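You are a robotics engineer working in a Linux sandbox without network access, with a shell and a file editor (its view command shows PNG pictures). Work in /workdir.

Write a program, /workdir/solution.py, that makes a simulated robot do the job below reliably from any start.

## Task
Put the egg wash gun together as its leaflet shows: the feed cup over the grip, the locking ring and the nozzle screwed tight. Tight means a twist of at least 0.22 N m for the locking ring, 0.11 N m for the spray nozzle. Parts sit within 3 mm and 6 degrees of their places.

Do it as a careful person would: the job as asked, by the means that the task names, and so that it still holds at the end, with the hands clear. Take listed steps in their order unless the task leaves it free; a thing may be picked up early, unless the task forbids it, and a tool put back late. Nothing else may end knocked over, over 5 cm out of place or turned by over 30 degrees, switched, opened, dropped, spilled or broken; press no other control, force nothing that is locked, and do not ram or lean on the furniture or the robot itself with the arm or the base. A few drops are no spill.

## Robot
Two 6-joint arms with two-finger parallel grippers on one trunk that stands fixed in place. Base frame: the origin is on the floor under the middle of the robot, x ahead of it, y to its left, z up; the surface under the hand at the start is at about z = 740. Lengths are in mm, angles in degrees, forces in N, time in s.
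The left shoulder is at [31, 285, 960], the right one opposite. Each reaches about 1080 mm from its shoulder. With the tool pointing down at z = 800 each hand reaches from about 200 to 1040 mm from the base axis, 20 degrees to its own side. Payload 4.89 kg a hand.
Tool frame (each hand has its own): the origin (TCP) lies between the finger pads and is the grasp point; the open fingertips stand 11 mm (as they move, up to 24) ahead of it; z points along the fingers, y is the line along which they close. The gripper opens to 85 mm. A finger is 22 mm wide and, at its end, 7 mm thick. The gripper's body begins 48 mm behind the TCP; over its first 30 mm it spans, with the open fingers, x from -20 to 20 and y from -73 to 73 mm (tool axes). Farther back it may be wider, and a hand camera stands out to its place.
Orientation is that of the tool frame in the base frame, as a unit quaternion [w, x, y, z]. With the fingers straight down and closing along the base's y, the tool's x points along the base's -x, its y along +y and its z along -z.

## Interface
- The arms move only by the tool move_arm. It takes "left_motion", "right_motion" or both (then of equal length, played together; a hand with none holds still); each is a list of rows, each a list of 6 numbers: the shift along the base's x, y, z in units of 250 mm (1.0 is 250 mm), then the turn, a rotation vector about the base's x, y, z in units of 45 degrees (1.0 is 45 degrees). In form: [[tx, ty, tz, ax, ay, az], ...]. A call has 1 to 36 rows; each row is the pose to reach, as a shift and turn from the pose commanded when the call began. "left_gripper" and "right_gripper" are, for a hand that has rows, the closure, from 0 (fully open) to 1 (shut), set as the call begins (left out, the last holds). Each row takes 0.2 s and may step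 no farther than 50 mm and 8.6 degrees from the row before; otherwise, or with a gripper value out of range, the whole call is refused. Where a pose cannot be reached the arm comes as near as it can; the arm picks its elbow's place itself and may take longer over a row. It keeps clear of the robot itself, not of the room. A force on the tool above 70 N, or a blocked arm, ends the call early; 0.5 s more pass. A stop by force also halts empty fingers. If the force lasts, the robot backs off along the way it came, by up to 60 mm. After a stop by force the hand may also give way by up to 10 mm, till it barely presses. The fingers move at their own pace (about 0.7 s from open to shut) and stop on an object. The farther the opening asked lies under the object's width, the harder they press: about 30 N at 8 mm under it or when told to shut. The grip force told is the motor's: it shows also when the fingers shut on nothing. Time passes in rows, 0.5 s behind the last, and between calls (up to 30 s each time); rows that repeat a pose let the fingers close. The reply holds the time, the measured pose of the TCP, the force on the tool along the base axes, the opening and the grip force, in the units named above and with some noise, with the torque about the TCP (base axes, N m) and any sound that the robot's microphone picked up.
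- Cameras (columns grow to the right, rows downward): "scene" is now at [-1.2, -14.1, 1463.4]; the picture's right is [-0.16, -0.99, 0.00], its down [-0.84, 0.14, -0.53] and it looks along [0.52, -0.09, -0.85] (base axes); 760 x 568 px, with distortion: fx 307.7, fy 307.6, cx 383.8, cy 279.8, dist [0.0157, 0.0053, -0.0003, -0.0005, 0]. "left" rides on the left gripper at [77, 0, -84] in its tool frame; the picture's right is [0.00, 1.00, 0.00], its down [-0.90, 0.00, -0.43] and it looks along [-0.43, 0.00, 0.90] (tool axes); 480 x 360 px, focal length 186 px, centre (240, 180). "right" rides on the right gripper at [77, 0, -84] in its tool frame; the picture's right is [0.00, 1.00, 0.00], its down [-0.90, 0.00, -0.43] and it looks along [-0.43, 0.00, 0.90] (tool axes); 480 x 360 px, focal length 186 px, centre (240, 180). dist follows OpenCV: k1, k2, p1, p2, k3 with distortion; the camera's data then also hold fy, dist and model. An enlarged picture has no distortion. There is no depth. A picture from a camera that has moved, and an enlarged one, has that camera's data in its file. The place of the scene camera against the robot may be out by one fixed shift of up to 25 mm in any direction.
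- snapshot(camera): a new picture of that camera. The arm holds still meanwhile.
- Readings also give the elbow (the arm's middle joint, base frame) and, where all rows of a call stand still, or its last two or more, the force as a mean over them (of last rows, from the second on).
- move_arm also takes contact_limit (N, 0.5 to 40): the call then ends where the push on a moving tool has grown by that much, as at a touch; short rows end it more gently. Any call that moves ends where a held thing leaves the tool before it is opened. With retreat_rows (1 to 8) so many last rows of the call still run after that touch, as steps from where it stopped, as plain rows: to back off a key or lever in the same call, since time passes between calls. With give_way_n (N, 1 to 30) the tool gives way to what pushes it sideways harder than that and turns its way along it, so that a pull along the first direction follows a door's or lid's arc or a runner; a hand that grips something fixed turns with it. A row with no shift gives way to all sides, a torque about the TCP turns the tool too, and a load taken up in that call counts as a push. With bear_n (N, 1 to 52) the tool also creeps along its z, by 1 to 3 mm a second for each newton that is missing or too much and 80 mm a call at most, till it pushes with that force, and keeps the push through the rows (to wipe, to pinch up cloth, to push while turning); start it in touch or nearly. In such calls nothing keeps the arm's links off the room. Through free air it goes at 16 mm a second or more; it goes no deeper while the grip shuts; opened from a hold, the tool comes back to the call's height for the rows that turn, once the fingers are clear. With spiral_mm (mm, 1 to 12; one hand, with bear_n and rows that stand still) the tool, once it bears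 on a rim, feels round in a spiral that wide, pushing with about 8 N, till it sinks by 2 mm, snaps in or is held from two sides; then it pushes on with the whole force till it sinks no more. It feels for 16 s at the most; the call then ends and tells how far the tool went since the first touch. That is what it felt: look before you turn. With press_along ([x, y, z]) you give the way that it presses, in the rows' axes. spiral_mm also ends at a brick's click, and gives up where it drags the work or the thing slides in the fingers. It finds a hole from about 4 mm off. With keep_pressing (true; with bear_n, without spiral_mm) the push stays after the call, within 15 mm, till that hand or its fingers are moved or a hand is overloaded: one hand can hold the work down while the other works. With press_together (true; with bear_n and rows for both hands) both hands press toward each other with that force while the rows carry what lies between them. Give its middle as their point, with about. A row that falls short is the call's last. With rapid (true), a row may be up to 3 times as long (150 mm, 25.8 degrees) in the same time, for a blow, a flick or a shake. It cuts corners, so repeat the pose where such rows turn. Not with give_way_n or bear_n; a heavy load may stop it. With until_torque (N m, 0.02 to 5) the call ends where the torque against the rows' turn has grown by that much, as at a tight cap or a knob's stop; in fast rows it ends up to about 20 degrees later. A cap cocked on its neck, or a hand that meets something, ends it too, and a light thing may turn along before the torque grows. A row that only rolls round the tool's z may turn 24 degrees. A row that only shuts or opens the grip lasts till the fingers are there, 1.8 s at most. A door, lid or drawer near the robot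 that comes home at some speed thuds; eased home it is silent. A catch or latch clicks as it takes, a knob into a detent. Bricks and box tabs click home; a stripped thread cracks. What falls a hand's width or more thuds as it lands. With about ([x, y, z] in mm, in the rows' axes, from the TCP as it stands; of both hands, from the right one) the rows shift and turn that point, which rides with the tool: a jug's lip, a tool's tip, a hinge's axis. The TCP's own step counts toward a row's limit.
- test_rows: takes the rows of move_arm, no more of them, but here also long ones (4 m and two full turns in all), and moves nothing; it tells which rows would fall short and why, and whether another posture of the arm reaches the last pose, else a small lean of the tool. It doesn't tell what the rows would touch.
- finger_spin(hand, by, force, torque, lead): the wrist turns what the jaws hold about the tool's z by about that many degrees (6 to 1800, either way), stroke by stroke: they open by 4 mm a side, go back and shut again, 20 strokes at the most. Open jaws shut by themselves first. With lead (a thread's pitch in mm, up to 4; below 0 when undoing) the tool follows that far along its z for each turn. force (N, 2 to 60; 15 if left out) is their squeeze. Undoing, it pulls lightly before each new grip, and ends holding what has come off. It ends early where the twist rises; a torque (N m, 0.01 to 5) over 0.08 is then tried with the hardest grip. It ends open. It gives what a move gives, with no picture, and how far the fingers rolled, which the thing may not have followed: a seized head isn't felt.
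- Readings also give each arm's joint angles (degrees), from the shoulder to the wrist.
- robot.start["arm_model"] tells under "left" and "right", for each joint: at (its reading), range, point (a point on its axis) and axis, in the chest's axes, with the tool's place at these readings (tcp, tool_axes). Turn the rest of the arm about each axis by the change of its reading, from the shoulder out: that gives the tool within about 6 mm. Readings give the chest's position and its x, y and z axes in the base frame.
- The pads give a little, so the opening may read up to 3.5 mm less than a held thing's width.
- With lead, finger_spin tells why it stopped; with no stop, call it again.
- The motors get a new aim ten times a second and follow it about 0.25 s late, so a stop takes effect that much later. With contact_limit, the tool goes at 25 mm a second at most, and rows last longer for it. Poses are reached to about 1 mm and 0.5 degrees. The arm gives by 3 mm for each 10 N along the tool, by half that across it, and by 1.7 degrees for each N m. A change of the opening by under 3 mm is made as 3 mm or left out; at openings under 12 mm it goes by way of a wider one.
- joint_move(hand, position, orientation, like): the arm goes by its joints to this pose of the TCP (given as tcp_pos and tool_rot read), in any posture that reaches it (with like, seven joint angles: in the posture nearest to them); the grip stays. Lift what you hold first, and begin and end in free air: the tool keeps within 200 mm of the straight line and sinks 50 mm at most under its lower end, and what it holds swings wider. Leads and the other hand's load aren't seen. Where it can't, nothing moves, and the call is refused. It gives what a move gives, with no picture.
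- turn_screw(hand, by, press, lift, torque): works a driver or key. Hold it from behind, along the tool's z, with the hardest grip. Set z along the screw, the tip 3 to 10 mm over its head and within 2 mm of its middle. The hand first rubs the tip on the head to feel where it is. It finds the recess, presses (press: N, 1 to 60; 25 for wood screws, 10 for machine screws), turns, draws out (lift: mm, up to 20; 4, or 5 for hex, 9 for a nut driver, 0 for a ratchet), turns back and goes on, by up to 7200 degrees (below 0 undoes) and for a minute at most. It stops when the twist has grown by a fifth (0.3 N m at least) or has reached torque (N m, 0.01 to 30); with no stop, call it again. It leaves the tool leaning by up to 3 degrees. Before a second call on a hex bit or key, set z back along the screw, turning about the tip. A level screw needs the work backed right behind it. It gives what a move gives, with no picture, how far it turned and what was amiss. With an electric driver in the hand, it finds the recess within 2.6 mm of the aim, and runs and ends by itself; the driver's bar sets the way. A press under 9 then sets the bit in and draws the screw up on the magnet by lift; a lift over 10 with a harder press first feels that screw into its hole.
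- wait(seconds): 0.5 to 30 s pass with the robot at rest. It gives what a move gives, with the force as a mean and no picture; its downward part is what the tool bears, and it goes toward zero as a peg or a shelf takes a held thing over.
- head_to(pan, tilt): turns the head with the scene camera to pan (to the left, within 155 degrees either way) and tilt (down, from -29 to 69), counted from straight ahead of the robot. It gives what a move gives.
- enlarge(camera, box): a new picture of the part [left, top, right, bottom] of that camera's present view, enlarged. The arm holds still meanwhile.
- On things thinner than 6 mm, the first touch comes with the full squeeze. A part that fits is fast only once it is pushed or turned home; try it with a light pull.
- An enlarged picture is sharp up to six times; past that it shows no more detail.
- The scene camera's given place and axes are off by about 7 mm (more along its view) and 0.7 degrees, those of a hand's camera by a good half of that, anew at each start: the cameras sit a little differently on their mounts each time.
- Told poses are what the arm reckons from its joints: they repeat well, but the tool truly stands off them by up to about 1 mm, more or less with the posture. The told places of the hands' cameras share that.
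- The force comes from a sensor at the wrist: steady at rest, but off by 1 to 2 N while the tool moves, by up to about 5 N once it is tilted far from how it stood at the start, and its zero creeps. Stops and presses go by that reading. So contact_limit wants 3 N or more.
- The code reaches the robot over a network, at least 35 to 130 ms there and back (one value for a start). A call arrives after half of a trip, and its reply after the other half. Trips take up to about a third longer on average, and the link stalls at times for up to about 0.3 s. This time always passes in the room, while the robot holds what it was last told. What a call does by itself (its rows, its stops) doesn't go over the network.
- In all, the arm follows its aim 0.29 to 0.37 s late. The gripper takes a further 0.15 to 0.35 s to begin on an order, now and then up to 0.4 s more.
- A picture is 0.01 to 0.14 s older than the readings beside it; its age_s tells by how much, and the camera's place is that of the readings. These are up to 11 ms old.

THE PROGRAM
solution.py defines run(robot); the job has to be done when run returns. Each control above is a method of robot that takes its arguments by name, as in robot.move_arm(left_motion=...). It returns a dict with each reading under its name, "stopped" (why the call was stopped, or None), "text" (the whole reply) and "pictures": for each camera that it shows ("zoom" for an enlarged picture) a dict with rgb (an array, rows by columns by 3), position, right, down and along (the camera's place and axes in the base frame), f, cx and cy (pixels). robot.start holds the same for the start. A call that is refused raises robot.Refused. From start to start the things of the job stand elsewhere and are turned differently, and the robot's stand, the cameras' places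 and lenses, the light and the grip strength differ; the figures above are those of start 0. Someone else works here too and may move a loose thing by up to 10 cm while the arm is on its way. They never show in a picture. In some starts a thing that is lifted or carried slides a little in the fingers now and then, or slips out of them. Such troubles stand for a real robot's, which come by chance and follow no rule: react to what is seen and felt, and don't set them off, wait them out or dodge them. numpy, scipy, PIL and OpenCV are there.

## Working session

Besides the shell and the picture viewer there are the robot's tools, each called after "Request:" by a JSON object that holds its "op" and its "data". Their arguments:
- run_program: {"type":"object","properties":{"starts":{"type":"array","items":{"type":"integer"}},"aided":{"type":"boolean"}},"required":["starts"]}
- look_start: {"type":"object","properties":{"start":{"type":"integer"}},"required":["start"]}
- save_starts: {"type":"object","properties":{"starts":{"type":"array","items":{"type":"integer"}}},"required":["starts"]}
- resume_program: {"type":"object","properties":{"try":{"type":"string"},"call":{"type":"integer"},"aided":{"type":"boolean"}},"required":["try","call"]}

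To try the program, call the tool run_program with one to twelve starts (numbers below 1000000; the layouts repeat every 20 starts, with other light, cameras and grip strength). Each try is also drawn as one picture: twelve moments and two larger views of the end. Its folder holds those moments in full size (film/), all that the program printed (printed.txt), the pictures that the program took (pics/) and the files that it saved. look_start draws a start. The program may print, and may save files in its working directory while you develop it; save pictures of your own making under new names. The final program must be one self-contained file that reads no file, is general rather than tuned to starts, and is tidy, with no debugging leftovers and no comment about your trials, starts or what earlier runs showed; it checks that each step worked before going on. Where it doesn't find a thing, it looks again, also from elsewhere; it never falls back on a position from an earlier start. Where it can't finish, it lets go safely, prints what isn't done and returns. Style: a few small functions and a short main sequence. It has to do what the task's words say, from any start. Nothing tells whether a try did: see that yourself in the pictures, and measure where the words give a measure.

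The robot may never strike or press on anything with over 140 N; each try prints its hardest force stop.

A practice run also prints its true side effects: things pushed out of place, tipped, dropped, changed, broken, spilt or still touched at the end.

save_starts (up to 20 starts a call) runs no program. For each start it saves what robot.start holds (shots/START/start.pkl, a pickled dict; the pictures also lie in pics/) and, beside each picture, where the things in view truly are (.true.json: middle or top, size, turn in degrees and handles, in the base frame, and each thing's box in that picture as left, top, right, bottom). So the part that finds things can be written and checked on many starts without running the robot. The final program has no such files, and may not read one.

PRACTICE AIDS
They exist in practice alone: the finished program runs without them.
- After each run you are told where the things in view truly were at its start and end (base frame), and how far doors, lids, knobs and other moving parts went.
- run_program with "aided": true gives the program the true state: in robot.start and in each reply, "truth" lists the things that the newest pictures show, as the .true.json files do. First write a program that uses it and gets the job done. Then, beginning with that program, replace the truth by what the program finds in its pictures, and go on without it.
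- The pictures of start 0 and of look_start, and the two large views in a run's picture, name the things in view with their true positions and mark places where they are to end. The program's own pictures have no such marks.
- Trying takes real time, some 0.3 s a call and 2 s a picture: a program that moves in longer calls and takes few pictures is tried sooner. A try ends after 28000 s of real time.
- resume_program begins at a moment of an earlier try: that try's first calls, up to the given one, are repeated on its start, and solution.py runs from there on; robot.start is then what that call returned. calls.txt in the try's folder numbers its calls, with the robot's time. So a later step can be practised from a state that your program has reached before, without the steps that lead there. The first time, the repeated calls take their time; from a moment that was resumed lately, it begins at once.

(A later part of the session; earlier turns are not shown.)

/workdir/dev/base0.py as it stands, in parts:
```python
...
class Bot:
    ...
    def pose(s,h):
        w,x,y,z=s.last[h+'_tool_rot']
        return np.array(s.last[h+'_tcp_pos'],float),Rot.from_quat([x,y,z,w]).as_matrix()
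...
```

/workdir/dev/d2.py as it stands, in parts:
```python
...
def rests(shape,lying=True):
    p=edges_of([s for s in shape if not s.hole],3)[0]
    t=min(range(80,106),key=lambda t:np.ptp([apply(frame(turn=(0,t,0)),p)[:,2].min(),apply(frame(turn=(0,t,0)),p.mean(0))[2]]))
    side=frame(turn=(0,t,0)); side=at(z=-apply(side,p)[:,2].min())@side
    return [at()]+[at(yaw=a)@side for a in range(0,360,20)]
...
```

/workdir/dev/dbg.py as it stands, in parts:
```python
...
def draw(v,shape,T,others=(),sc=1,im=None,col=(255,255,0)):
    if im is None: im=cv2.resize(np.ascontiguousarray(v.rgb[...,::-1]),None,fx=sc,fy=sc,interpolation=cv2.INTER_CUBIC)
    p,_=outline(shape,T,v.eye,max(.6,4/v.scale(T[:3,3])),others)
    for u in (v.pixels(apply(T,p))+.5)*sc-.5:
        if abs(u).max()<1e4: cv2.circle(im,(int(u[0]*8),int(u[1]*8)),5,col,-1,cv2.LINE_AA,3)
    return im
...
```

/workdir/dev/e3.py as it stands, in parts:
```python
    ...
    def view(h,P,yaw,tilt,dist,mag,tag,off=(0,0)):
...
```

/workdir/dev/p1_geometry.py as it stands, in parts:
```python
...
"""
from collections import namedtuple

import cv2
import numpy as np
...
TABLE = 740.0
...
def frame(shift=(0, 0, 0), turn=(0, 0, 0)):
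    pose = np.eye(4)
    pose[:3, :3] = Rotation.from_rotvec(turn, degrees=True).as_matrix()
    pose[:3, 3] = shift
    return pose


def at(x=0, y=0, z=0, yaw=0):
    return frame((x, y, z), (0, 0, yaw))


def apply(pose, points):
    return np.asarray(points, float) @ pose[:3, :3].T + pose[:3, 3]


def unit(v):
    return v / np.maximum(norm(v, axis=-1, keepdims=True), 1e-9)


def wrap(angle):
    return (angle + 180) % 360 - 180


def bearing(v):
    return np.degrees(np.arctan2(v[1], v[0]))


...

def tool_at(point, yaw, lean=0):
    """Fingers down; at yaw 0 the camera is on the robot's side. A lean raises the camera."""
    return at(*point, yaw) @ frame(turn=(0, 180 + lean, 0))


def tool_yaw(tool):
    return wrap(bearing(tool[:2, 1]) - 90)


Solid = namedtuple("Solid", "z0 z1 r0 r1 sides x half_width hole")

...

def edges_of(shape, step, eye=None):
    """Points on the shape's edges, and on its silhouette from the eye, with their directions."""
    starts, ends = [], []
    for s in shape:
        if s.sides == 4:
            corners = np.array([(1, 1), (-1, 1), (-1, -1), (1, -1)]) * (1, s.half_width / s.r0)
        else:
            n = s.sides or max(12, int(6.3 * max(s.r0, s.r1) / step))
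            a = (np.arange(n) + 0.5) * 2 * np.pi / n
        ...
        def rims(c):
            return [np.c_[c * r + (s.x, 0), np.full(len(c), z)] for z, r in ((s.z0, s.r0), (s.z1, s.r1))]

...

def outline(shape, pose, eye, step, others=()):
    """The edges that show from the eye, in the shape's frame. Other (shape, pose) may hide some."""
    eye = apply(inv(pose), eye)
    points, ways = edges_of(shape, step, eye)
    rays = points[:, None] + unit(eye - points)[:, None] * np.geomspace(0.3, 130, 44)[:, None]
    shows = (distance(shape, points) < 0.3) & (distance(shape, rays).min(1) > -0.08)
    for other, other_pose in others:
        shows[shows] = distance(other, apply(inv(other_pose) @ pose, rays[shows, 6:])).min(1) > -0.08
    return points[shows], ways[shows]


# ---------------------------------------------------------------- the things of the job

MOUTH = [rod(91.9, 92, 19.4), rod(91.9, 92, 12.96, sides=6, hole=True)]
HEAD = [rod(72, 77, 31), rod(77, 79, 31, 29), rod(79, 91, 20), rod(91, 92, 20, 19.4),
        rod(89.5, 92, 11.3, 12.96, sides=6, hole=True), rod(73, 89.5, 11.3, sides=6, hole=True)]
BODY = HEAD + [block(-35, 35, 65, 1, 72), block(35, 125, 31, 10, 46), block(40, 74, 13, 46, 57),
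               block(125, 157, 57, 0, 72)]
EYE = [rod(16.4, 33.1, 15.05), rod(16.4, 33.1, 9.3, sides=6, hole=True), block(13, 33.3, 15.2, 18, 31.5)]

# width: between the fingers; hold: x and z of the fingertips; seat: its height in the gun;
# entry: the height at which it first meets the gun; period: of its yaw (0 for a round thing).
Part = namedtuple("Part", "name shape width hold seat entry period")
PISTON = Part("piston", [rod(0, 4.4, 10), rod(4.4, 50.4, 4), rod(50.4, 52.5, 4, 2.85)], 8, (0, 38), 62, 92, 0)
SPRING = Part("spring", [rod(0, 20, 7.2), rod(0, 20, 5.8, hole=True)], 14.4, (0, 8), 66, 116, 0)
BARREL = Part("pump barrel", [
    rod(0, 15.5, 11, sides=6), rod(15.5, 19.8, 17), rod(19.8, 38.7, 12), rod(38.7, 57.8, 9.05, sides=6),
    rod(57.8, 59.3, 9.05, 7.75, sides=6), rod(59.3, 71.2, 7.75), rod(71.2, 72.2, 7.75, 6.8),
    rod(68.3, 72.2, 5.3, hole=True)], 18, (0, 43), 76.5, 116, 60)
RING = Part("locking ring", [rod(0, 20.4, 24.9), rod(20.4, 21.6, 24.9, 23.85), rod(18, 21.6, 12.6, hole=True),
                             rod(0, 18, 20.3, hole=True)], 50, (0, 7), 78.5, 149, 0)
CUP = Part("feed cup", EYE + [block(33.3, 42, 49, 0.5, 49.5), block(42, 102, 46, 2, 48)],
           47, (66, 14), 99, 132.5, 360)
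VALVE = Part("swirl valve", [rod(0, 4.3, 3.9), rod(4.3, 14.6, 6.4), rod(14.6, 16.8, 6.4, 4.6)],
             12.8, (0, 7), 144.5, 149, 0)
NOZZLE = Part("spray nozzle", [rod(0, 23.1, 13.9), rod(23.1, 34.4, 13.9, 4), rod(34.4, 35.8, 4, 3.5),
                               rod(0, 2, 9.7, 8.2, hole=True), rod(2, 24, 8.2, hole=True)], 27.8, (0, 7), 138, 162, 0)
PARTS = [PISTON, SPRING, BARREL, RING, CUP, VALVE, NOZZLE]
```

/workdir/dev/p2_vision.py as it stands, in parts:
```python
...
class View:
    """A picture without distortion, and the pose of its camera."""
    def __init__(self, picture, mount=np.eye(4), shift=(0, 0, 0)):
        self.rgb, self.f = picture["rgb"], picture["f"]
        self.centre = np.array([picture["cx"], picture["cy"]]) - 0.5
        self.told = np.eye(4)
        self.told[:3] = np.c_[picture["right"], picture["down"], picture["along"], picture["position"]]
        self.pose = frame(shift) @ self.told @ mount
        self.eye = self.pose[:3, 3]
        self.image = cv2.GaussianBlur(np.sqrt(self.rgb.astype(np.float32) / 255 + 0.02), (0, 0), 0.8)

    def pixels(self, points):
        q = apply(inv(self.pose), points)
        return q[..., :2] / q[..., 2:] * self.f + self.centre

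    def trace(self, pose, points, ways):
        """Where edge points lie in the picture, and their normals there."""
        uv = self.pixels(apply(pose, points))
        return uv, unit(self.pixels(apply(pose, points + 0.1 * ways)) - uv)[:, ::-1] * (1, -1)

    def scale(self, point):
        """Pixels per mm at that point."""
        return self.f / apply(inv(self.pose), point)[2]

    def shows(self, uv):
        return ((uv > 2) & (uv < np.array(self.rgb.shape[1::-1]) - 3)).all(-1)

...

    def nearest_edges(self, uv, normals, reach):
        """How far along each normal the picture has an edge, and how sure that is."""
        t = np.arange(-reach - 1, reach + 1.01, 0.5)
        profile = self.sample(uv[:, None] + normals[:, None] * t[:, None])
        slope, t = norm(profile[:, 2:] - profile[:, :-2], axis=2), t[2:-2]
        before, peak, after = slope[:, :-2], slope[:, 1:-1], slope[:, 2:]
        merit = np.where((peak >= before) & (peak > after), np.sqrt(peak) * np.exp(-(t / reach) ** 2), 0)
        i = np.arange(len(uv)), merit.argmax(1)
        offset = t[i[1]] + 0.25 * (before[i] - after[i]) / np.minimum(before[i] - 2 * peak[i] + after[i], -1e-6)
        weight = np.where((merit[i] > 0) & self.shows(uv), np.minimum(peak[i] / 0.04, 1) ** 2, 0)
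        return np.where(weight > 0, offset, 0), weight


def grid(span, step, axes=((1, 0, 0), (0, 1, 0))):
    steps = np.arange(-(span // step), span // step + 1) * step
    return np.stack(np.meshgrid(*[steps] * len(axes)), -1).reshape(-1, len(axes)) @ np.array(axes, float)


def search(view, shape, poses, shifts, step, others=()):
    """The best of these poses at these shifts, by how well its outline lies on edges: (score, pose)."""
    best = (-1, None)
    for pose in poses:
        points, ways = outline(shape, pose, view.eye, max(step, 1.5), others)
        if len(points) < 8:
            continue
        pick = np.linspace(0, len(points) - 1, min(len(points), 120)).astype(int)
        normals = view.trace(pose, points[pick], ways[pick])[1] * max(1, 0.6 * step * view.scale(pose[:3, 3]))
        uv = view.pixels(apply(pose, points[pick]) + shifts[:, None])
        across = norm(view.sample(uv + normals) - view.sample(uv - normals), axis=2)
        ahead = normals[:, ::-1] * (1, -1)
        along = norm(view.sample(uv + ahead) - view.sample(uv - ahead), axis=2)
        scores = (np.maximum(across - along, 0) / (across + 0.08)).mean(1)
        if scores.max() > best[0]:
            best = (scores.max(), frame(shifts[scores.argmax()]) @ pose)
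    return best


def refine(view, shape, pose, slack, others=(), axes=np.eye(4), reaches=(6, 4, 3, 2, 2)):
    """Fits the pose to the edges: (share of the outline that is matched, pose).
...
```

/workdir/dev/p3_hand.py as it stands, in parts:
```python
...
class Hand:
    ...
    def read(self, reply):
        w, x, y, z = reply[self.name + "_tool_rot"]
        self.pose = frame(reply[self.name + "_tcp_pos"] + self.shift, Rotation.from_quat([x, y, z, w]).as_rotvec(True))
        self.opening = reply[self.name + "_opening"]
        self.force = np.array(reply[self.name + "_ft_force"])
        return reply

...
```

```bash
cd /workdir && cp -r dev dev_old && python3 - <<'E'
s=open('dev/p1_geometry.py').read()
head=s[:s.index('Solid = namedtuple')]
head=head.replace('''def tool_yaw(tool):
    return wrap(bearing(tool[:2, 1]) - 90)


''','''def yaw_of(pose):
    return bearing(pose[:2, 0])


def tilt_of(pose):
    return np.degrees(np.arccos(np.clip(pose[2, 2], -1, 1)))


def ramp(value, low, high):
    return np.clip((value - low) / (high - low), 0, 1)


def grid(span, step, axes=((1, 0, 0), (0, 1, 0))):
    steps = np.arange(-(span // step), span // step + 1) * step
    return np.stack(np.meshgrid(*[steps] * len(axes)), -1).reshape(-1, len(axes)) @ np.array(axes, float)


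''').replace('from collections import namedtuple\n','from collections import namedtuple\nfrom functools import lru_cache\n')
head=head.replace('''def tool_at(point, yaw, lean=0):
    """Fingers down; at yaw 0 the camera is on the robot's side. A lean raises the camera."""
    return at(*point, yaw) @ frame(turn=(0, 180 + lean, 0))''','''def pitched(angle):
    return frame(turn=(0, angle, 0))


def tool_at(point, yaw):
    """Fingers down; at yaw 0 the camera is on the robot's side."""
    return at(*point, yaw) @ pitched(180)''')
body='''# A shape is a tuple of solids.
Solid = namedtuple("Solid", "z0 z1 r0 r1 sides x y half_width hole")


def rod(z0, z1, r0, r1=None, sides=0, hole=False):
    """A round or hexagonal piece on the z axis, with radii r0 below and r1 above."""
    return Solid(z0, z1, r0, r0 if r1 is None else r1, sides, 0, 0, 0, hole)


def block(x0, x1, width, z0, z1, y=0):
    return Solid(z0, z1, (x1 - x0) / 2, (x1 - x0) / 2, 4, (x0 + x1) / 2, y, width / 2, False)


def raised(shape, dz):
    return tuple(s._replace(z0=s.z0 + dz, z1=s.z1 + dz) for s in shape)


def distance(shape, points):
    """About how far the points lie outside the shape; negative inside it."""
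    outer = inner = np.inf
    for s in shape:
        x, y, z = np.abs(points[..., 0] - s.x), np.abs(points[..., 1] - s.y), points[..., 2]
        r = s.r0 if s.r0 == s.r1 else s.r0 + (s.r1 - s.r0) * ramp(z, s.z0, s.z1)
        if s.sides == 4:
            side = np.maximum(x - r, y - s.half_width)
        else:
            side = (np.maximum(x, x / 2 + y * 0.866) if s.sides else np.hypot(x, y)) - r
        ends = np.maximum(s.z0 - z, z - s.z1)
        if s.hole:
            inner = np.minimum(inner, np.maximum(side, ends - 0.4))
        else:
            outer = np.minimum(outer, np.maximum(side, ends))
    return np.maximum(outer, -inner)


'''+s[s.index('def edges_of'):s.index('# ---------------------------------------------------------------- the things')].replace('(s.x, 0)','(s.x, s.y)').replace('''def outline(''','''@lru_cache(None)
def rims_of(shape):
    return edges_of(shape, 4)[0]


@lru_cache(None)
def bulk_of(shape):
    """Points that fill the shape."""
    rims = rims_of(shape)
    axes = [np.arange(low, high, 6) for low, high in zip(rims.min(0), rims.max(0))]
    points = np.stack(np.meshgrid(*axes), -1).reshape(-1, 3)
    return np.vstack([rims, points[distance(shape, points) <= 0]])


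def middle_of(shape):
    return (rims_of(shape).min(0) + rims_of(shape).max(0)) / 2


def outline(''')+'''# ---------------------------------------------------------------- the things of the job

MOUTH = (rod(91.9, 92, 19.4), rod(91.9, 92, 12.96, sides=6, hole=True))
HEAD = (rod(72, 77, 31), rod(77, 79, 31, 29), rod(79, 91, 20), rod(91, 92, 20, 19.4),
        rod(89.5, 92, 11.3, 12.96, sides=6, hole=True), rod(73, 89.5, 11.3, sides=6, hole=True))
BODY = HEAD + (block(-35, 35, 65, 1, 72), block(35, 125, 31, 10, 46), block(40, 74, 13, 46, 57),
               block(125, 157, 57, 0, 72))
EYE = (rod(16.4, 33.1, 15.05), rod(16.4, 33.1, 9.3, sides=6, hole=True), block(13, 33.3, 15.2, 18, 31.5))
STEEL = (-0.13, -0.2, 0)

# tone: its colour against the wood, see View.tones; width: between the fingers;
# hold: x and z of the fingertips; seat: the height at which it comes to rest on the gun;
# period: of its yaw on the gun (15 for a round thing); pitch, twist: of its thread, in mm and N m.
Thing = namedtuple("Thing", "name shape tone width hold seat period pitch twist", defaults=(0, 0, 0, 15, 0, 0))
GUN = Thing("gun", BODY, (-0.7, 0.25, -0.15))
LEAFLET = Thing("leaflet", (block(0, 7, 420, 0, 297),), (-0.17, -0.22, 0.15))
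PISTON = Thing("piston", (rod(0, 4.4, 10), rod(4.4, 50.4, 4), rod(50.4, 52.5, 4, 2.85)), STEEL, 8, (0, 32), 66.2)
SPRING = Thing("spring", (rod(0, 20, 7.2), rod(0, 20, 5.8, hole=True)), STEEL, 14.4, (0, 6), 70.6)
BARREL = Thing("pump barrel", (
    rod(0, 15.5, 11, sides=6), rod(15.5, 19.8, 17), rod(19.8, 38.7, 12), rod(38.7, 57.8, 9.05, sides=6),
    rod(57.8, 59.3, 9.05, 7.75, sides=6), rod(59.3, 71.2, 7.75), rod(71.2, 72.2, 7.75, 6.8),
    rod(68.3, 72.2, 5.3, hole=True)), (0.3, 0.7, -0.2), 18, (0, 42), 76.5, 60)
RING = Thing("locking ring", (
    rod(0, 20.4, 24.9), rod(20.4, 21.6, 24.9, 23.85), rod(18, 21.6, 12.6, hole=True), rod(0, 18, 20.3, hole=True)),
    (-0.14, -0.24, -0.28), 49.8, (0, 6), 85.7, pitch=2, twist=0.22)
CUP = Thing("feed cup", EYE + (block(33.3, 42, 49, 0.5, 49.5), block(42, 102, 46, 2, 48)),
            (-0.55, -0.7, -0.1), 49, (66, 14), 99, 360)
VALVE = Thing("swirl valve", (rod(0, 4.3, 3.9), rod(4.3, 14.6, 6.4), rod(14.6, 16.8, 6.4, 4.6)),
              (0.8, -0.05, -0.16), 12.8, (0, 6.5), 144.3)
NOZZLE = Thing("spray nozzle", (
    rod(0, 23.1, 13.9), rod(23.1, 34.4, 13.9, 4), rod(34.4, 35.8, 4, 3.5), rod(0, 2, 9.7, 8.2, hole=True),
    rod(2, 24, 8.2, hole=True)), STEEL, 27.8, (0, 11), 143, pitch=1.5, twist=0.11)
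PARTS = (PISTON, SPRING, BARREL, RING, CUP, VALVE, NOZZLE)
'''
open('dev/p1_geometry.py','w').write(head+body)
s=open('dev/p2_vision.py').read()
s=s.replace(s[s.index('def grid('):s.index('def search(')],'')
s=s.replace('''    def trace(''','''    def ground(self, uv, z):
        """The point at height z that this pixel shows."""
        ray = self.pose[:3, :3] @ np.r_[(uv - self.centre) / self.f, 1]
        return self.eye + ray * (z - self.eye[2]) / ray[2]

    def trace(''')
open('dev/p2_vision.py','w').write(s)
E
cat > dev/d0.py <<'E'
import sys,glob,pickle,json,time
for f in ('p1_geometry','p2_vision','dbg'): exec(open('/workdir/dev/%s.py'%f).read())
NAMES=dict(zip([p.name for p in PARTS]+['gun'],['gun piston','piston spring','pump barrel','locking ring','feed cup','swirl valve','spray nozzle','spray gun body']))
def true_pose(T,name):
    t=T[NAMES.get(name,name)]; x,y,z=t['centre']
    if name=='gun': return at(x,y,TABLE,t['yaw'])@at(-60)
    if name=='leaflet': return at(x,y,TABLE,t['yaw']+90)@at(-96)@pitched(27)
    if 'cup' in name: return at(x,y,t['foot_top_z'][0],t['yaw'])@at(-44.7)
    if t['tilt']==90: return at(x,y,z,t['yaw'])@pitched(90)@at(z=-18)
    return at(x,y,t['foot_top_z'][0],t['yaw'])
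def start_truth(s):
    T={}
    for f in glob.glob('/workdir/shots/%d/pics/*.true.json'%(s%20)):
        d=json.load(open(f)); d=d if isinstance(d,list) else d.get('things',d)
        for x in d:
            if x['name']!='leaflet' or abs(x['centre'][1])<400: T[x['name']]=x
    return T
def scene_data(): return {int(f.split('start')[1].split('/')[0]):pickle.load(open(f,'rb')) for f in glob.glob('/workdir/runs/01[23]_start*/data.pkl')}
E
cat > dev/d3.py <<'E'
exec(open('/workdir/dev/d0.py').read())
D=scene_data(); SH=pickle.load(open('dev/SH.pkl','rb')); ims=[]
for s in sorted(D):
    T=start_truth(s)
    v=View(D[s]['full'][0],shift=SH[s])
    if 'leaflet' not in T: print(s,'none'); continue
    P=true_pose(T,'leaflet'); sc,Q=search(v,(block(0,.1,420,0,297),),[P],grid(20,2),2); q,Q=refine(v,(block(0,.1,420,0,297),),Q,(10,10,10,0,5,5),axes=at(yaw=yaw_of(P)))
    print(s,round(q,2),apply(inv(at(*P[:3,3],yaw_of(P))),Q[:3,3]),'%.1f %.1f'%(tilt_of(Q),wrap(yaw_of(Q)-yaw_of(P))))
    if s in(0,5,18,19): ims.append(draw(v,LEAFLET.shape,Q,sc=2)[100:700,350:1100])
cv2.imwrite('pics/m1.png',np.vstack([np.hstack(ims[:2]),np.hstack(ims[2:])]))
E
python3 dev/d3.py
```

```text
0 1.0 [-12.    -0.22  19.29] 30.1 0.0
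1 0.76 [-3.02  1.96  8.42] 26.5 -0.2
2 0.98 [-9.21 -3.09 18.82] 28.5 -1.2
3 0.79 [1.37 2.64 2.83] 29.2 -0.2
4 0.76 [-24.23  -5.25   3.98] 29.4 1.2
5 0.69 [17.57  4.88  7.27] 24.7 -0.1
6 0.81 [-5.94 -0.08 12.79] 27.4 0.1
7 0.72 [ 1.23 -0.58  7.69] 29.3 0.1
8 0.67 [ 9.71 11.64  1.13] 29.1 -0.1
9 0.91 [17.72 -5.9   4.86] 30.2 1.5
10 0.88 [12.96 -8.37  9.35] 29.5 -0.8
11 0.82 [ 1.74 -0.39  6.29] 26.1 -0.3
12 0.68 [13.04 -0.97 -3.38] 27.0 -0.0
13 1.0 [-5.7  -1.26 19.16] 29.8 -1.1
14 1.0 [-10.18   1.12  13.26] 32.1 -0.2
15 0.73 [-24.67  -0.45   5.17] 27.8 -0.9
16 0.76 [20.77 -1.06 -4.37] 19.7 0.3
17 none
18 0.73 [-6.47 11.54 13.  ] 28.6 0.3
19 0.66 [12.4  21.13 -0.7 ] 29.3 -0.2
```

View /workdir/pics/m1.png

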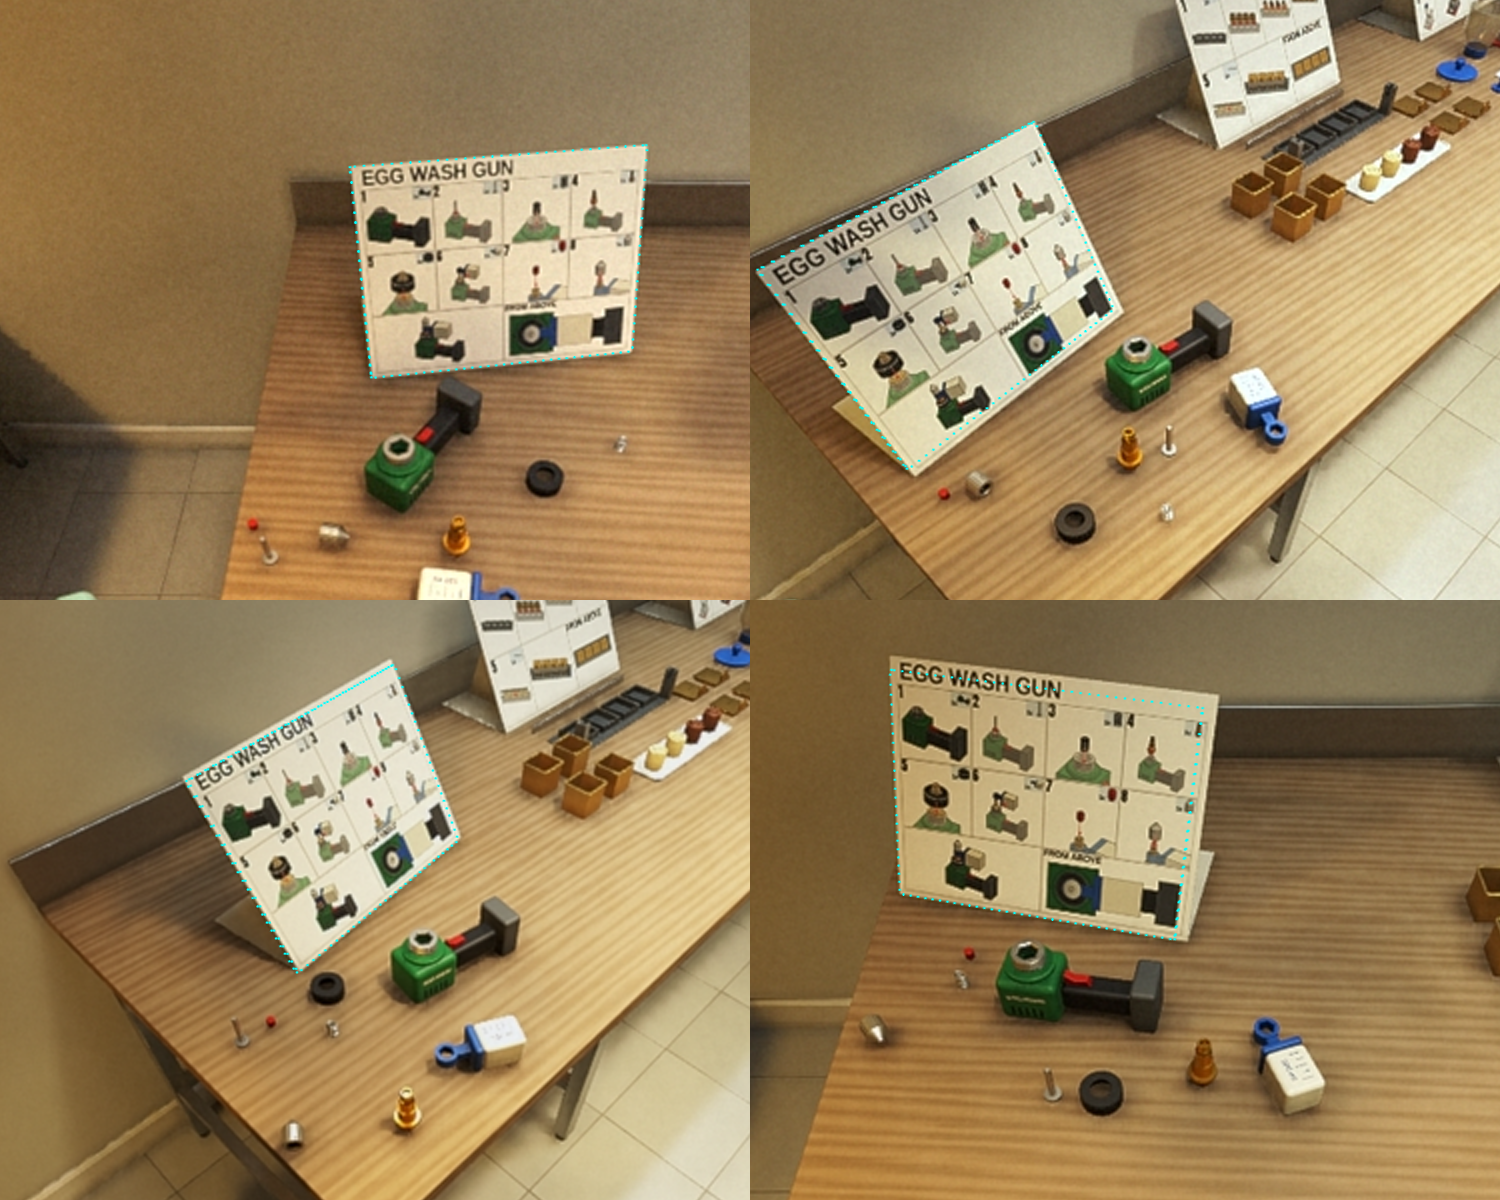

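```bash
cd /workdir && python3 - <<'E'
s=open('dev/p2_vision.py').read()
s=s.replace('''    def nearest_edges(''','''    def corners(self, shape, pose):
        """For each solid, the polygon that it covers in the picture, in eighths of a pixel."""
        points = (self.pixels(apply(pose, rims_of((s,)))) for s in shape if not s.hole)
        return [cv2.convexHull(np.int32(uv * 8))[:, 0] for uv in points]

    def tones(self, window, known=()):
        """Each pixel's log R/G, log G/B and brightness against its surroundings; 0 on known (shape, pose)."""
        free = np.ones(self.rgb.shape[:2], np.uint8)
        for shape, pose in known:
            for polygon in self.corners(shape, pose):
                cv2.fillConvexPoly(free, polygon, 0, shift=3)
        free = cv2.erode(free, np.ones((9, 9)))[..., None]
        logs = np.log(cv2.GaussianBlur(self.rgb.astype(np.float32), (0, 0), 1) + 10)
        tones = logs @ np.float32([[1, 0, 0.11], [-1, 1, 0.11], [0, -1, 0.11]])
        tones = (tones - np.median(tones[free[..., 0] > 0], 0)) * free
        small = np.uint8(np.clip(tones[2::4, 2::4] * 200 + 128.5, 0, 255))
        around = cv2.medianBlur(small, int(window * self.scale(self.ground(self.middle, TABLE)) / 4) | 1)
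        return (tones - (cv2.resize(np.float32(around), free.shape[1::-1]) - 128) / 200) * free

    def nearest_edges(''')
s=s.replace('''        self.told = np.eye(4)''','''        self.middle = np.array(self.rgb.shape[1::-1]) / 2
        self.told = np.eye(4)''').replace("uv < np.array(self.rgb.shape[1::-1]) - 3","uv < 2 * self.middle - 3")
s+='''

def overlay(view, evidence, shape, pose):
    """Slides the shape's silhouette to where it best covers the evidence: (score, pose)."""
    polygons = view.corners(shape, pose)
    band = int(8 * view.scale(pose[:3, 3])) + 1
    low, high = np.vstack(polygons).min(0) // 8 - band, np.vstack(polygons).max(0) // 8 + band + 1
    mask = np.zeros((high - low)[::-1], np.float32)
    for polygon in polygons:
        cv2.fillConvexPoly(mask, np.int32(polygon - low * 8), 1, shift=3)
    reach = int(0.4 * max(mask.shape))
    patch = cv2.getRectSubPix(evidence, (high - low + 2 * reach).tolist(), ((low + high - 1) / 2).tolist())
    surplus = cv2.matchTemplate(patch, 2 * mask - cv2.dilate(mask, np.ones((2 * band + 1,) * 2)), cv2.TM_CCORR)
    scores = np.sqrt(np.maximum(surplus / mask.sum(), 0)) * cv2.matchTemplate(patch, mask, cv2.TM_CCOEFF_NORMED)
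    _, score, _, corner = cv2.minMaxLoc(scores)
    middle = apply(pose, middle_of(shape))
    return score, frame(view.ground(view.pixels(middle) + corner - reach, middle[2]) - middle) @ pose


def spot(view, tones, thing, rests, count=3):
    """Where the thing may lie in one of these resting poses, by colour and silhouette: [(score, pose)]."""
    strength, along = norm(tones, axis=2) + 1e-6, tones @ np.float32(unit(np.array(thing.tone)))
    alike = np.float32(ramp(along, 0, norm(thing.tone)) * ramp(along / strength, 0.6, 0.9))
    evidence = np.float32(alike + (1 - alike) * ramp(strength, 0.04, 0.16) * MIX)
    middle = middle_of(thing.shape)
    size = np.median(np.ptp(rims_of(thing.shape), axis=0)) * view.scale(view.ground(view.middle, TABLE)) / 3.5
    blobs = cv2.GaussianBlur(alike, (0, 0), size) - cv2.GaussianBlur(alike, (0, 0), 2.5 * size)
    peaks = np.argwhere((blobs > 0.07) & (blobs == cv2.dilate(blobs, np.ones((int(5 * size) | 1,) * 2))))
    found = []
    for peak in sorted(peaks, key=lambda p: -blobs[tuple(p)]):
        point = view.ground(peak[::-1], TABLE + apply(rests[0], middle)[2])
        if 170 < point[0] < 1000 and abs(point[1]) < 460 and len(found) < count:
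            poses = [at(*(point - apply(rest, middle))[:2], TABLE) @ rest for rest in rests]
            pose = max((overlay(view, evidence, thing.shape, pose) for pose in poses), key=lambda fit: fit[0])[1]
            found.append(overlay(view, evidence, thing.shape, pose))
    return found
'''
open('dev/p2_vision.py','w').write(s)
s=open('dev/p1_geometry.py').read()
s=s.replace("block(0, 7, 420, 0, 297)","block(0, 7, 420, 0, 306)")
open('dev/p1_geometry.py','w').write(s)
E
sed -i 's/pitched(27)/pitched(30)/' dev/d0.py
cat > dev/d3.py <<'E'
exec(open('/workdir/dev/d0.py').read())
D=scene_data(); SH=pickle.load(open('dev/SH.pkl','rb')); ims=[]
for MIX in (.5,):
  for s in sorted(D):
    T=start_truth(s); t0=time.time(); line=''
    v=View(D[s]['work'][0],shift=SH[s]); tn=v.tones(600)
    c=sorted(spot(v,tn,GUN,[at(yaw=a) for a in range(0,360,8)]),key=lambda f:-f[0]); G=true_pose(T,'gun'); P=c[0][1]
    sc,Q=search(v,BODY,[P@at(60,yaw=a)@at(-60) for a in range(-8,9,2)],grid(12,1.5),1.5); q,Q=refine(v,BODY,Q,(5,5,0,0,0,3))
    line+='gun %s %s %.0f -> %.2f %s %.1f'%(np.array([x[0] for x in c]),(P-G)[:2,3],wrap(yaw_of(P)-yaw_of(G)),q,(Q-G)[:2,3],wrap(yaw_of(Q)-yaw_of(G)))
    v=View(D[s]['full'][0],shift=SH[s]); tn=v.tones(1200)
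    c=sorted(spot(v,tn,LEAFLET,[at(yaw=a)@pitched(30) for a in range(-60,70,4)]),key=lambda f:-f[0]); P=c[0][1]
    q,Q=refine(v,LEAFLET.shape,P,(20,20,20,0,0,5))
    if 'leaflet' in T:
        G=true_pose(T,'leaflet'); line+=' | leaf %s %s %.0f -> %.2f %s %.1f'%(np.array([x[0] for x in c]),(P-G)[:2,3],wrap(yaw_of(P)-yaw_of(G)),q,(Q-G)[:3,3],wrap(yaw_of(Q)-yaw_of(G)))
    print(s,line,'%.1fs'%(time.time()-t0))
E
python3 dev/d3.py
```

```text
0 gun [0.55 0.33] [-8.42 -1.02] 3 -> 0.70 [0.04 0.03] -1.2 | leaf [0.73 0.31 0.25] [ 5.68 -6.28] 0 -> 0.91 [-8.13 -0.86  8.57] -1.0 1.7s
1 gun [0.59 0.31 0.23] [-9.98  0.3 ] -2 -> 0.67 [ 0.   -0.03] -0.2 | leaf [0.6  0.33 0.2 ] [  9.18 -18.13] 8 -> 0.58 [-13.62  -6.07  10.39] 2.7 2.0s
2 gun [0.61 0.27] [-5.82  1.11] -3 -> 0.70 [0.   0.06] -1.5 | leaf [0.69 0.3  0.3 ] [ 9.61 -3.42] -2 -> 0.85 [ 4.61 -6.73  2.57] -0.8 1.4s
3 gun [0.58 0.24] [-7.91  3.67] 0 -> 0.68 [ 0.1  -0.01] 0.3 | leaf [0.7  0.29 0.28] [3.94 4.53] -2 -> 0.91 [ 1.6   3.88 -2.59] -1.3 1.6s
4 gun [0.49 0.29 0.25] [-6.63 -2.55] 2 -> 0.60 [0.15 0.16] 1.0 | leaf [0.58 0.37 0.31] [13.49 -5.36] -2 -> 0.85 [-3.43 -5.68 10.15] 0.5 1.7s
5 gun [0.59 0.36 0.27] [-8.32 -3.3 ] 2 -> 0.70 [ 0.01 -0.03] -0.9 | leaf [0.69 0.6  0.41] [12.62  1.03] 1 -> 0.83 [ 7.52 -0.92  2.2 ] -0.1 1.7s
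6 gun [0.57 0.29 0.28] [-5.46 -0.5 ] -1 -> 0.59 [-0.02  0.02] -0.6 | leaf [0.65 0.37 0.23] [ 7.85 -0.71] -3 -> 0.91 [ 1.79 -0.75  4.42] -0.3 1.9s
7 gun [0.57 0.4  0.26] [-4.88  1.59] -1 -> 0.67 [-0.14 -0.  ] -0.3 | leaf [0.58 0.28 0.25] [13.42  6.43] -6 -> 0.91 [ 3.76 -1.32  4.82] -0.1 1.9s
8 gun [0.58 0.28 0.25] [-5.66 -0.93] 5 -> 0.57 [0.18 0.02] 1.0 | leaf [0.63 0.24] [21.55 -6.06] -4 -> 0.88 [-8.1  -2.53 18.32] -0.2 1.5s
9 gun [0.53 0.29] [-7.81 -0.65] 1 -> 0.66 [-1.75 -2.42] 0.8 | leaf [0.69 0.33 0.23] [ 5.42 -5.69] 1 -> 0.88 [ 4.01 -5.78  1.49] 1.2 1.7s
10 gun [0.52 0.29 0.26] [-5.04  0.49] -6 -> 0.64 [-0.25 -3.05] -1.5 | leaf [0.64 0.31 0.28] [ 8.43 -2.82] -5 -> 0.92 [ 0.36 -6.45  6.19] -0.9 1.8s
11 gun [0.52 0.32] [-5.51 -2.56] -2 -> 0.64 [0.03 0.02] 0.2 | leaf [0.69 0.3  0.22] [10.16 -8.4 ] 2 -> 0.92 [ 6.45 -6.2   1.97] -0.2 1.8s
12 gun [0.57 0.26 0.26] [-6.26  5.29] 2 -> 0.56 [ 0.45 -0.27] -0.8 | leaf [0.63 0.29 0.26] [20.33 -8.27] 1 -> 0.88 [-3.62  0.15 13.76] -0.1 1.9s
13 gun [0.54 0.44 0.25] [-3.13 -2.11] 0 -> 0.70 [-0.23 -0.18] -1.7 | leaf [0.58 0.32 0.28] [12.29  1.66] -5 -> 0.91 [ 8.74 -3.25  1.56] -0.9 1.8s
14 gun [0.53 0.33 0.32] [-5.53  1.56] 2 -> 0.65 [-0.37 -0.02] 0.2 | leaf [0.76 0.34 0.25] [ 0.19 -3.39] 1 -> 0.82 [-6.45 -0.43  0.84] -0.3 2.4s
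15 gun [0.43] [-2.4   0.35] 58 -> 0.55 [3.09 0.54] 51.7 | leaf [0.55 0.26 0.24] [ 32.51 -10.97] 10 -> 0.65 [29.77  1.76 -7.01] 4.1 1.3s
16 gun [0.4  0.33 0.28] [ 4.72 -0.84] -5 -> 0.57 [7.63 0.61] -0.7 | leaf [0.63 0.36 0.27] [30.   -7.69] 8 -> 0.69 [19.22  0.31  7.23] 2.2 1.6s
17 gun [0.53 0.28] [-6.09 -0.87] 1 -> 0.63 [ 0.17 -1.35] 0.3 1.4s
18 gun [0.62 0.3 ] [-5.97 -0.88] -2 -> 0.65 [0.   0.04] -2.0 | leaf [0.74 0.59 0.26] [13.77  2.04] 0 -> 0.85 [-6.29  1.25  8.91] 0.7 1.5s
19 gun [0.57 0.42] [-2.68  4.1 ] -4 -> 0.58 [0.46 4.17] 1.1 | leaf [0.58 0.31 0.28] [ 24.79 -11.56] -7 -> 0.33 [ 22.68 -12.21  -1.94] -5.2 1.8s
```

```bash
cd /workdir && cat > dev/d3.py <<'E'
exec(open('/workdir/dev/d0.py').read())
D=scene_data(); SH=pickle.load(open('dev/SH.pkl','rb')); ims=[]
MIX=.5
for s in sorted(D):
    T=start_truth(s); t0=time.time(); line=''
    for key in ('full','work'):
        v=View(D[s][key][0],shift=SH[s]); tn=v.tones(1200)
        c=sorted(spot(v,tn,LEAFLET,[at(yaw=a)@pitched(30) for a in range(-60,70,4)]),key=lambda f:-f[0]); P=c[0][1]
        sc,Q=search(v,LEAFLET.shape,[at(*P[:3,3],yaw_of(P)+a)@pitched(30) for a in range(-12,13,2)],grid(40,4),5)
        q,Q=refine(v,LEAFLET.shape,Q,(20,20,0,0,0,5))
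        if 'leaflet' in T:
            G=true_pose(T,'leaflet'); line+=' | %.2f %.2f %s %.1f'%(c[0][0],q,apply(inv(at(*G[:3,3],yaw_of(G))),Q[:3,3])[:2],wrap(yaw_of(Q)-yaw_of(G)))
    tn=v.tones(600,[(LEAFLET.shape,Q)])
    c=sorted(spot(v,tn,GUN,[at(yaw=a) for a in range(0,360,8)]),key=lambda f:-f[0]); G=true_pose(T,'gun'); P=c[0][1]
    sc,Q=search(v,BODY,[P@at(60,yaw=a)@at(-60) for a in range(-8,9,2)],grid(18,1.5),1.5); q,Q=refine(v,BODY,Q,(5,5,0,0,0,3))
    line+=' gun %s %s %.0f -> %.2f %s %.1f'%(np.array([x[0] for x in c]),(P-G)[:2,3],wrap(yaw_of(P)-yaw_of(G)),q,(Q-G)[:2,3],wrap(yaw_of(Q)-yaw_of(G)))
    print(s,line,'%.1fs'%(time.time()-t0))
E
python3 dev/d3.py
```

```text
0  | 0.73 0.86 [ 4.83 -1.08] -0.2 | 0.47 0.67 [ 545.55 -180.88] -0.1 gun [0.55 0.33] [-8.42 -1.02] 3 -> 0.70 [0.04 0.03] -1.2 4.6s
1  | 0.60 0.87 [ 5.7  -7.05] -0.0 | 0.54 0.87 [ 5.36 -6.54] -0.1 gun [0.63] [-4.63  1.45] -2 -> 0.68 [ 0.01 -0.01] -0.2 4.9s
2  | 0.69 0.83 [9.06 4.69] -0.7 | 0.31 0.17 [-824.67 -218.  ] 6.9 gun [0.61 0.27] [-5.82  1.11] -3 -> 0.70 [0.   0.06] -1.5 4.0s
3  | 0.70 0.93 [0.03 3.94] -1.2 | 0.50 0.97 [3.44 2.74] -0.9 gun [0.62] [-7.91  3.67] 0 -> 0.68 [ 0.1  -0.01] 0.3 4.5s
4  | 0.58 0.61 [6.65 6.51] 0.5 | 0.43 0.32 [171.98  15.49] -45.8 gun [0.5  0.35 0.33] [-6.63 -2.55] 2 -> 0.60 [0.15 0.16] 1.0 5.1s
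5  | 0.69 0.89 [6.99 3.89] -0.2 | 0.67 0.90 [6.51 4.45] -0.3 gun [0.62] [-8.33 -1.68] 2 -> 0.69 [ 0.02 -0.03] -0.8 5.0s
6  | 0.65 0.80 [ 9.22 -0.21] -0.4 | 0.64 0.74 [9.32 0.15] -0.4 gun [0.58] [-5.46 -0.5 ] -1 -> 0.59 [-0.02  0.02] -0.6 5.4s
7  | 0.58 0.92 [ 8.98 -2.56] 0.0 | 0.44 0.95 [ 8.22 -2.28] 0.2 gun [0.6] [-2.97  1.45] -1 -> 0.68 [-0.13  0.15] -0.3 5.0s
8  | 0.63 0.74 [28.37 17.1 ] 0.0 | 0.32 0.08 [-743.91  397.37] -13.5 gun [0.58 0.28 0.25] [-5.66 -0.93] 5 -> 0.57 [0.18 0.02] 1.0 4.2s
9  | 0.69 0.91 [ 7.14 -4.85] 1.2 | 0.62 0.97 [6.92 3.54] 1.3 gun [0.56] [-7.81 -0.65] 1 -> 0.66 [-1.75 -2.42] 0.8 4.7s
10  | 0.64 0.80 [11.25 -8.94] -0.9 | 0.63 0.71 [10.56 -8.63] -0.9 gun [0.53] [-6.71 -0.73] 2 -> 0.64 [-0.44 -3.01] -1.4 4.9s
11  | 0.69 0.92 [ 8.36 -8.01] -0.2 | 0.46 0.97 [8.36 2.29] -0.2 gun [0.54] [-5.51 -2.56] -2 -> 0.64 [0.03 0.02] 0.2 5.1s
12  | 0.63 0.74 [23.54 -0.38] -0.2 | 0.32 0.09 [-713.34  214.23] -42.9 gun [0.57 0.26 0.26] [-6.26  5.29] 2 -> 0.56 [ 0.45 -0.27] -0.8 5.2s
13  | 0.58 0.92 [11.04 -3.15] -0.9 | 0.42 0.34 [164.36  22.54] -47.7 gun [0.57 0.29] [-3.13 -2.11] 0 -> 0.70 [-0.23 -0.18] -1.7 4.3s
14  | 0.76 0.83 [-5.12  0.8 ] -0.4 | 0.74 0.90 [-5.46  0.84] -0.3 gun [0.54] [-5.53  1.56] 2 -> 0.65 [-0.37 -0.02] 0.2 4.8s
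15  | 0.55 0.65 [24.97  9.38] -0.4 | 0.30 0.22 [-652.98  -67.68] -19.6 gun [0.43] [-0.02  0.39] 58 -> 0.54 [3.13 0.25] 57.0 2.7s
16  | 0.63 0.80 [33.69  1.26] 0.8 | 0.61 0.70 [ 33.3  -26.08] 0.8 gun [0.41] [ 4.72 -0.84] -5 -> 0.57 [7.63 0.61] -0.7 4.2s
17  gun [0.53 0.28] [-6.09 -0.87] 1 -> 0.63 [ 0.17 -1.35] 0.3 3.7s
18  | 0.74 0.71 [11.2 -2.6] 0.8 | 0.57 0.07 [-739.06  305.58] -7.8 gun [0.63 0.3 ] [-5.97 -0.88] -2 -> 0.65 [0.   0.04] -2.0 3.9s
19  | 0.58 0.71 [27.5  4.7] -0.2 | 0.29 0.31 [-713.76 -484.08] 13.3 gun [0.57 0.42] [-2.68  4.1 ] -4 -> 0.58 [0.46 4.17] 1.1 4.4s
```

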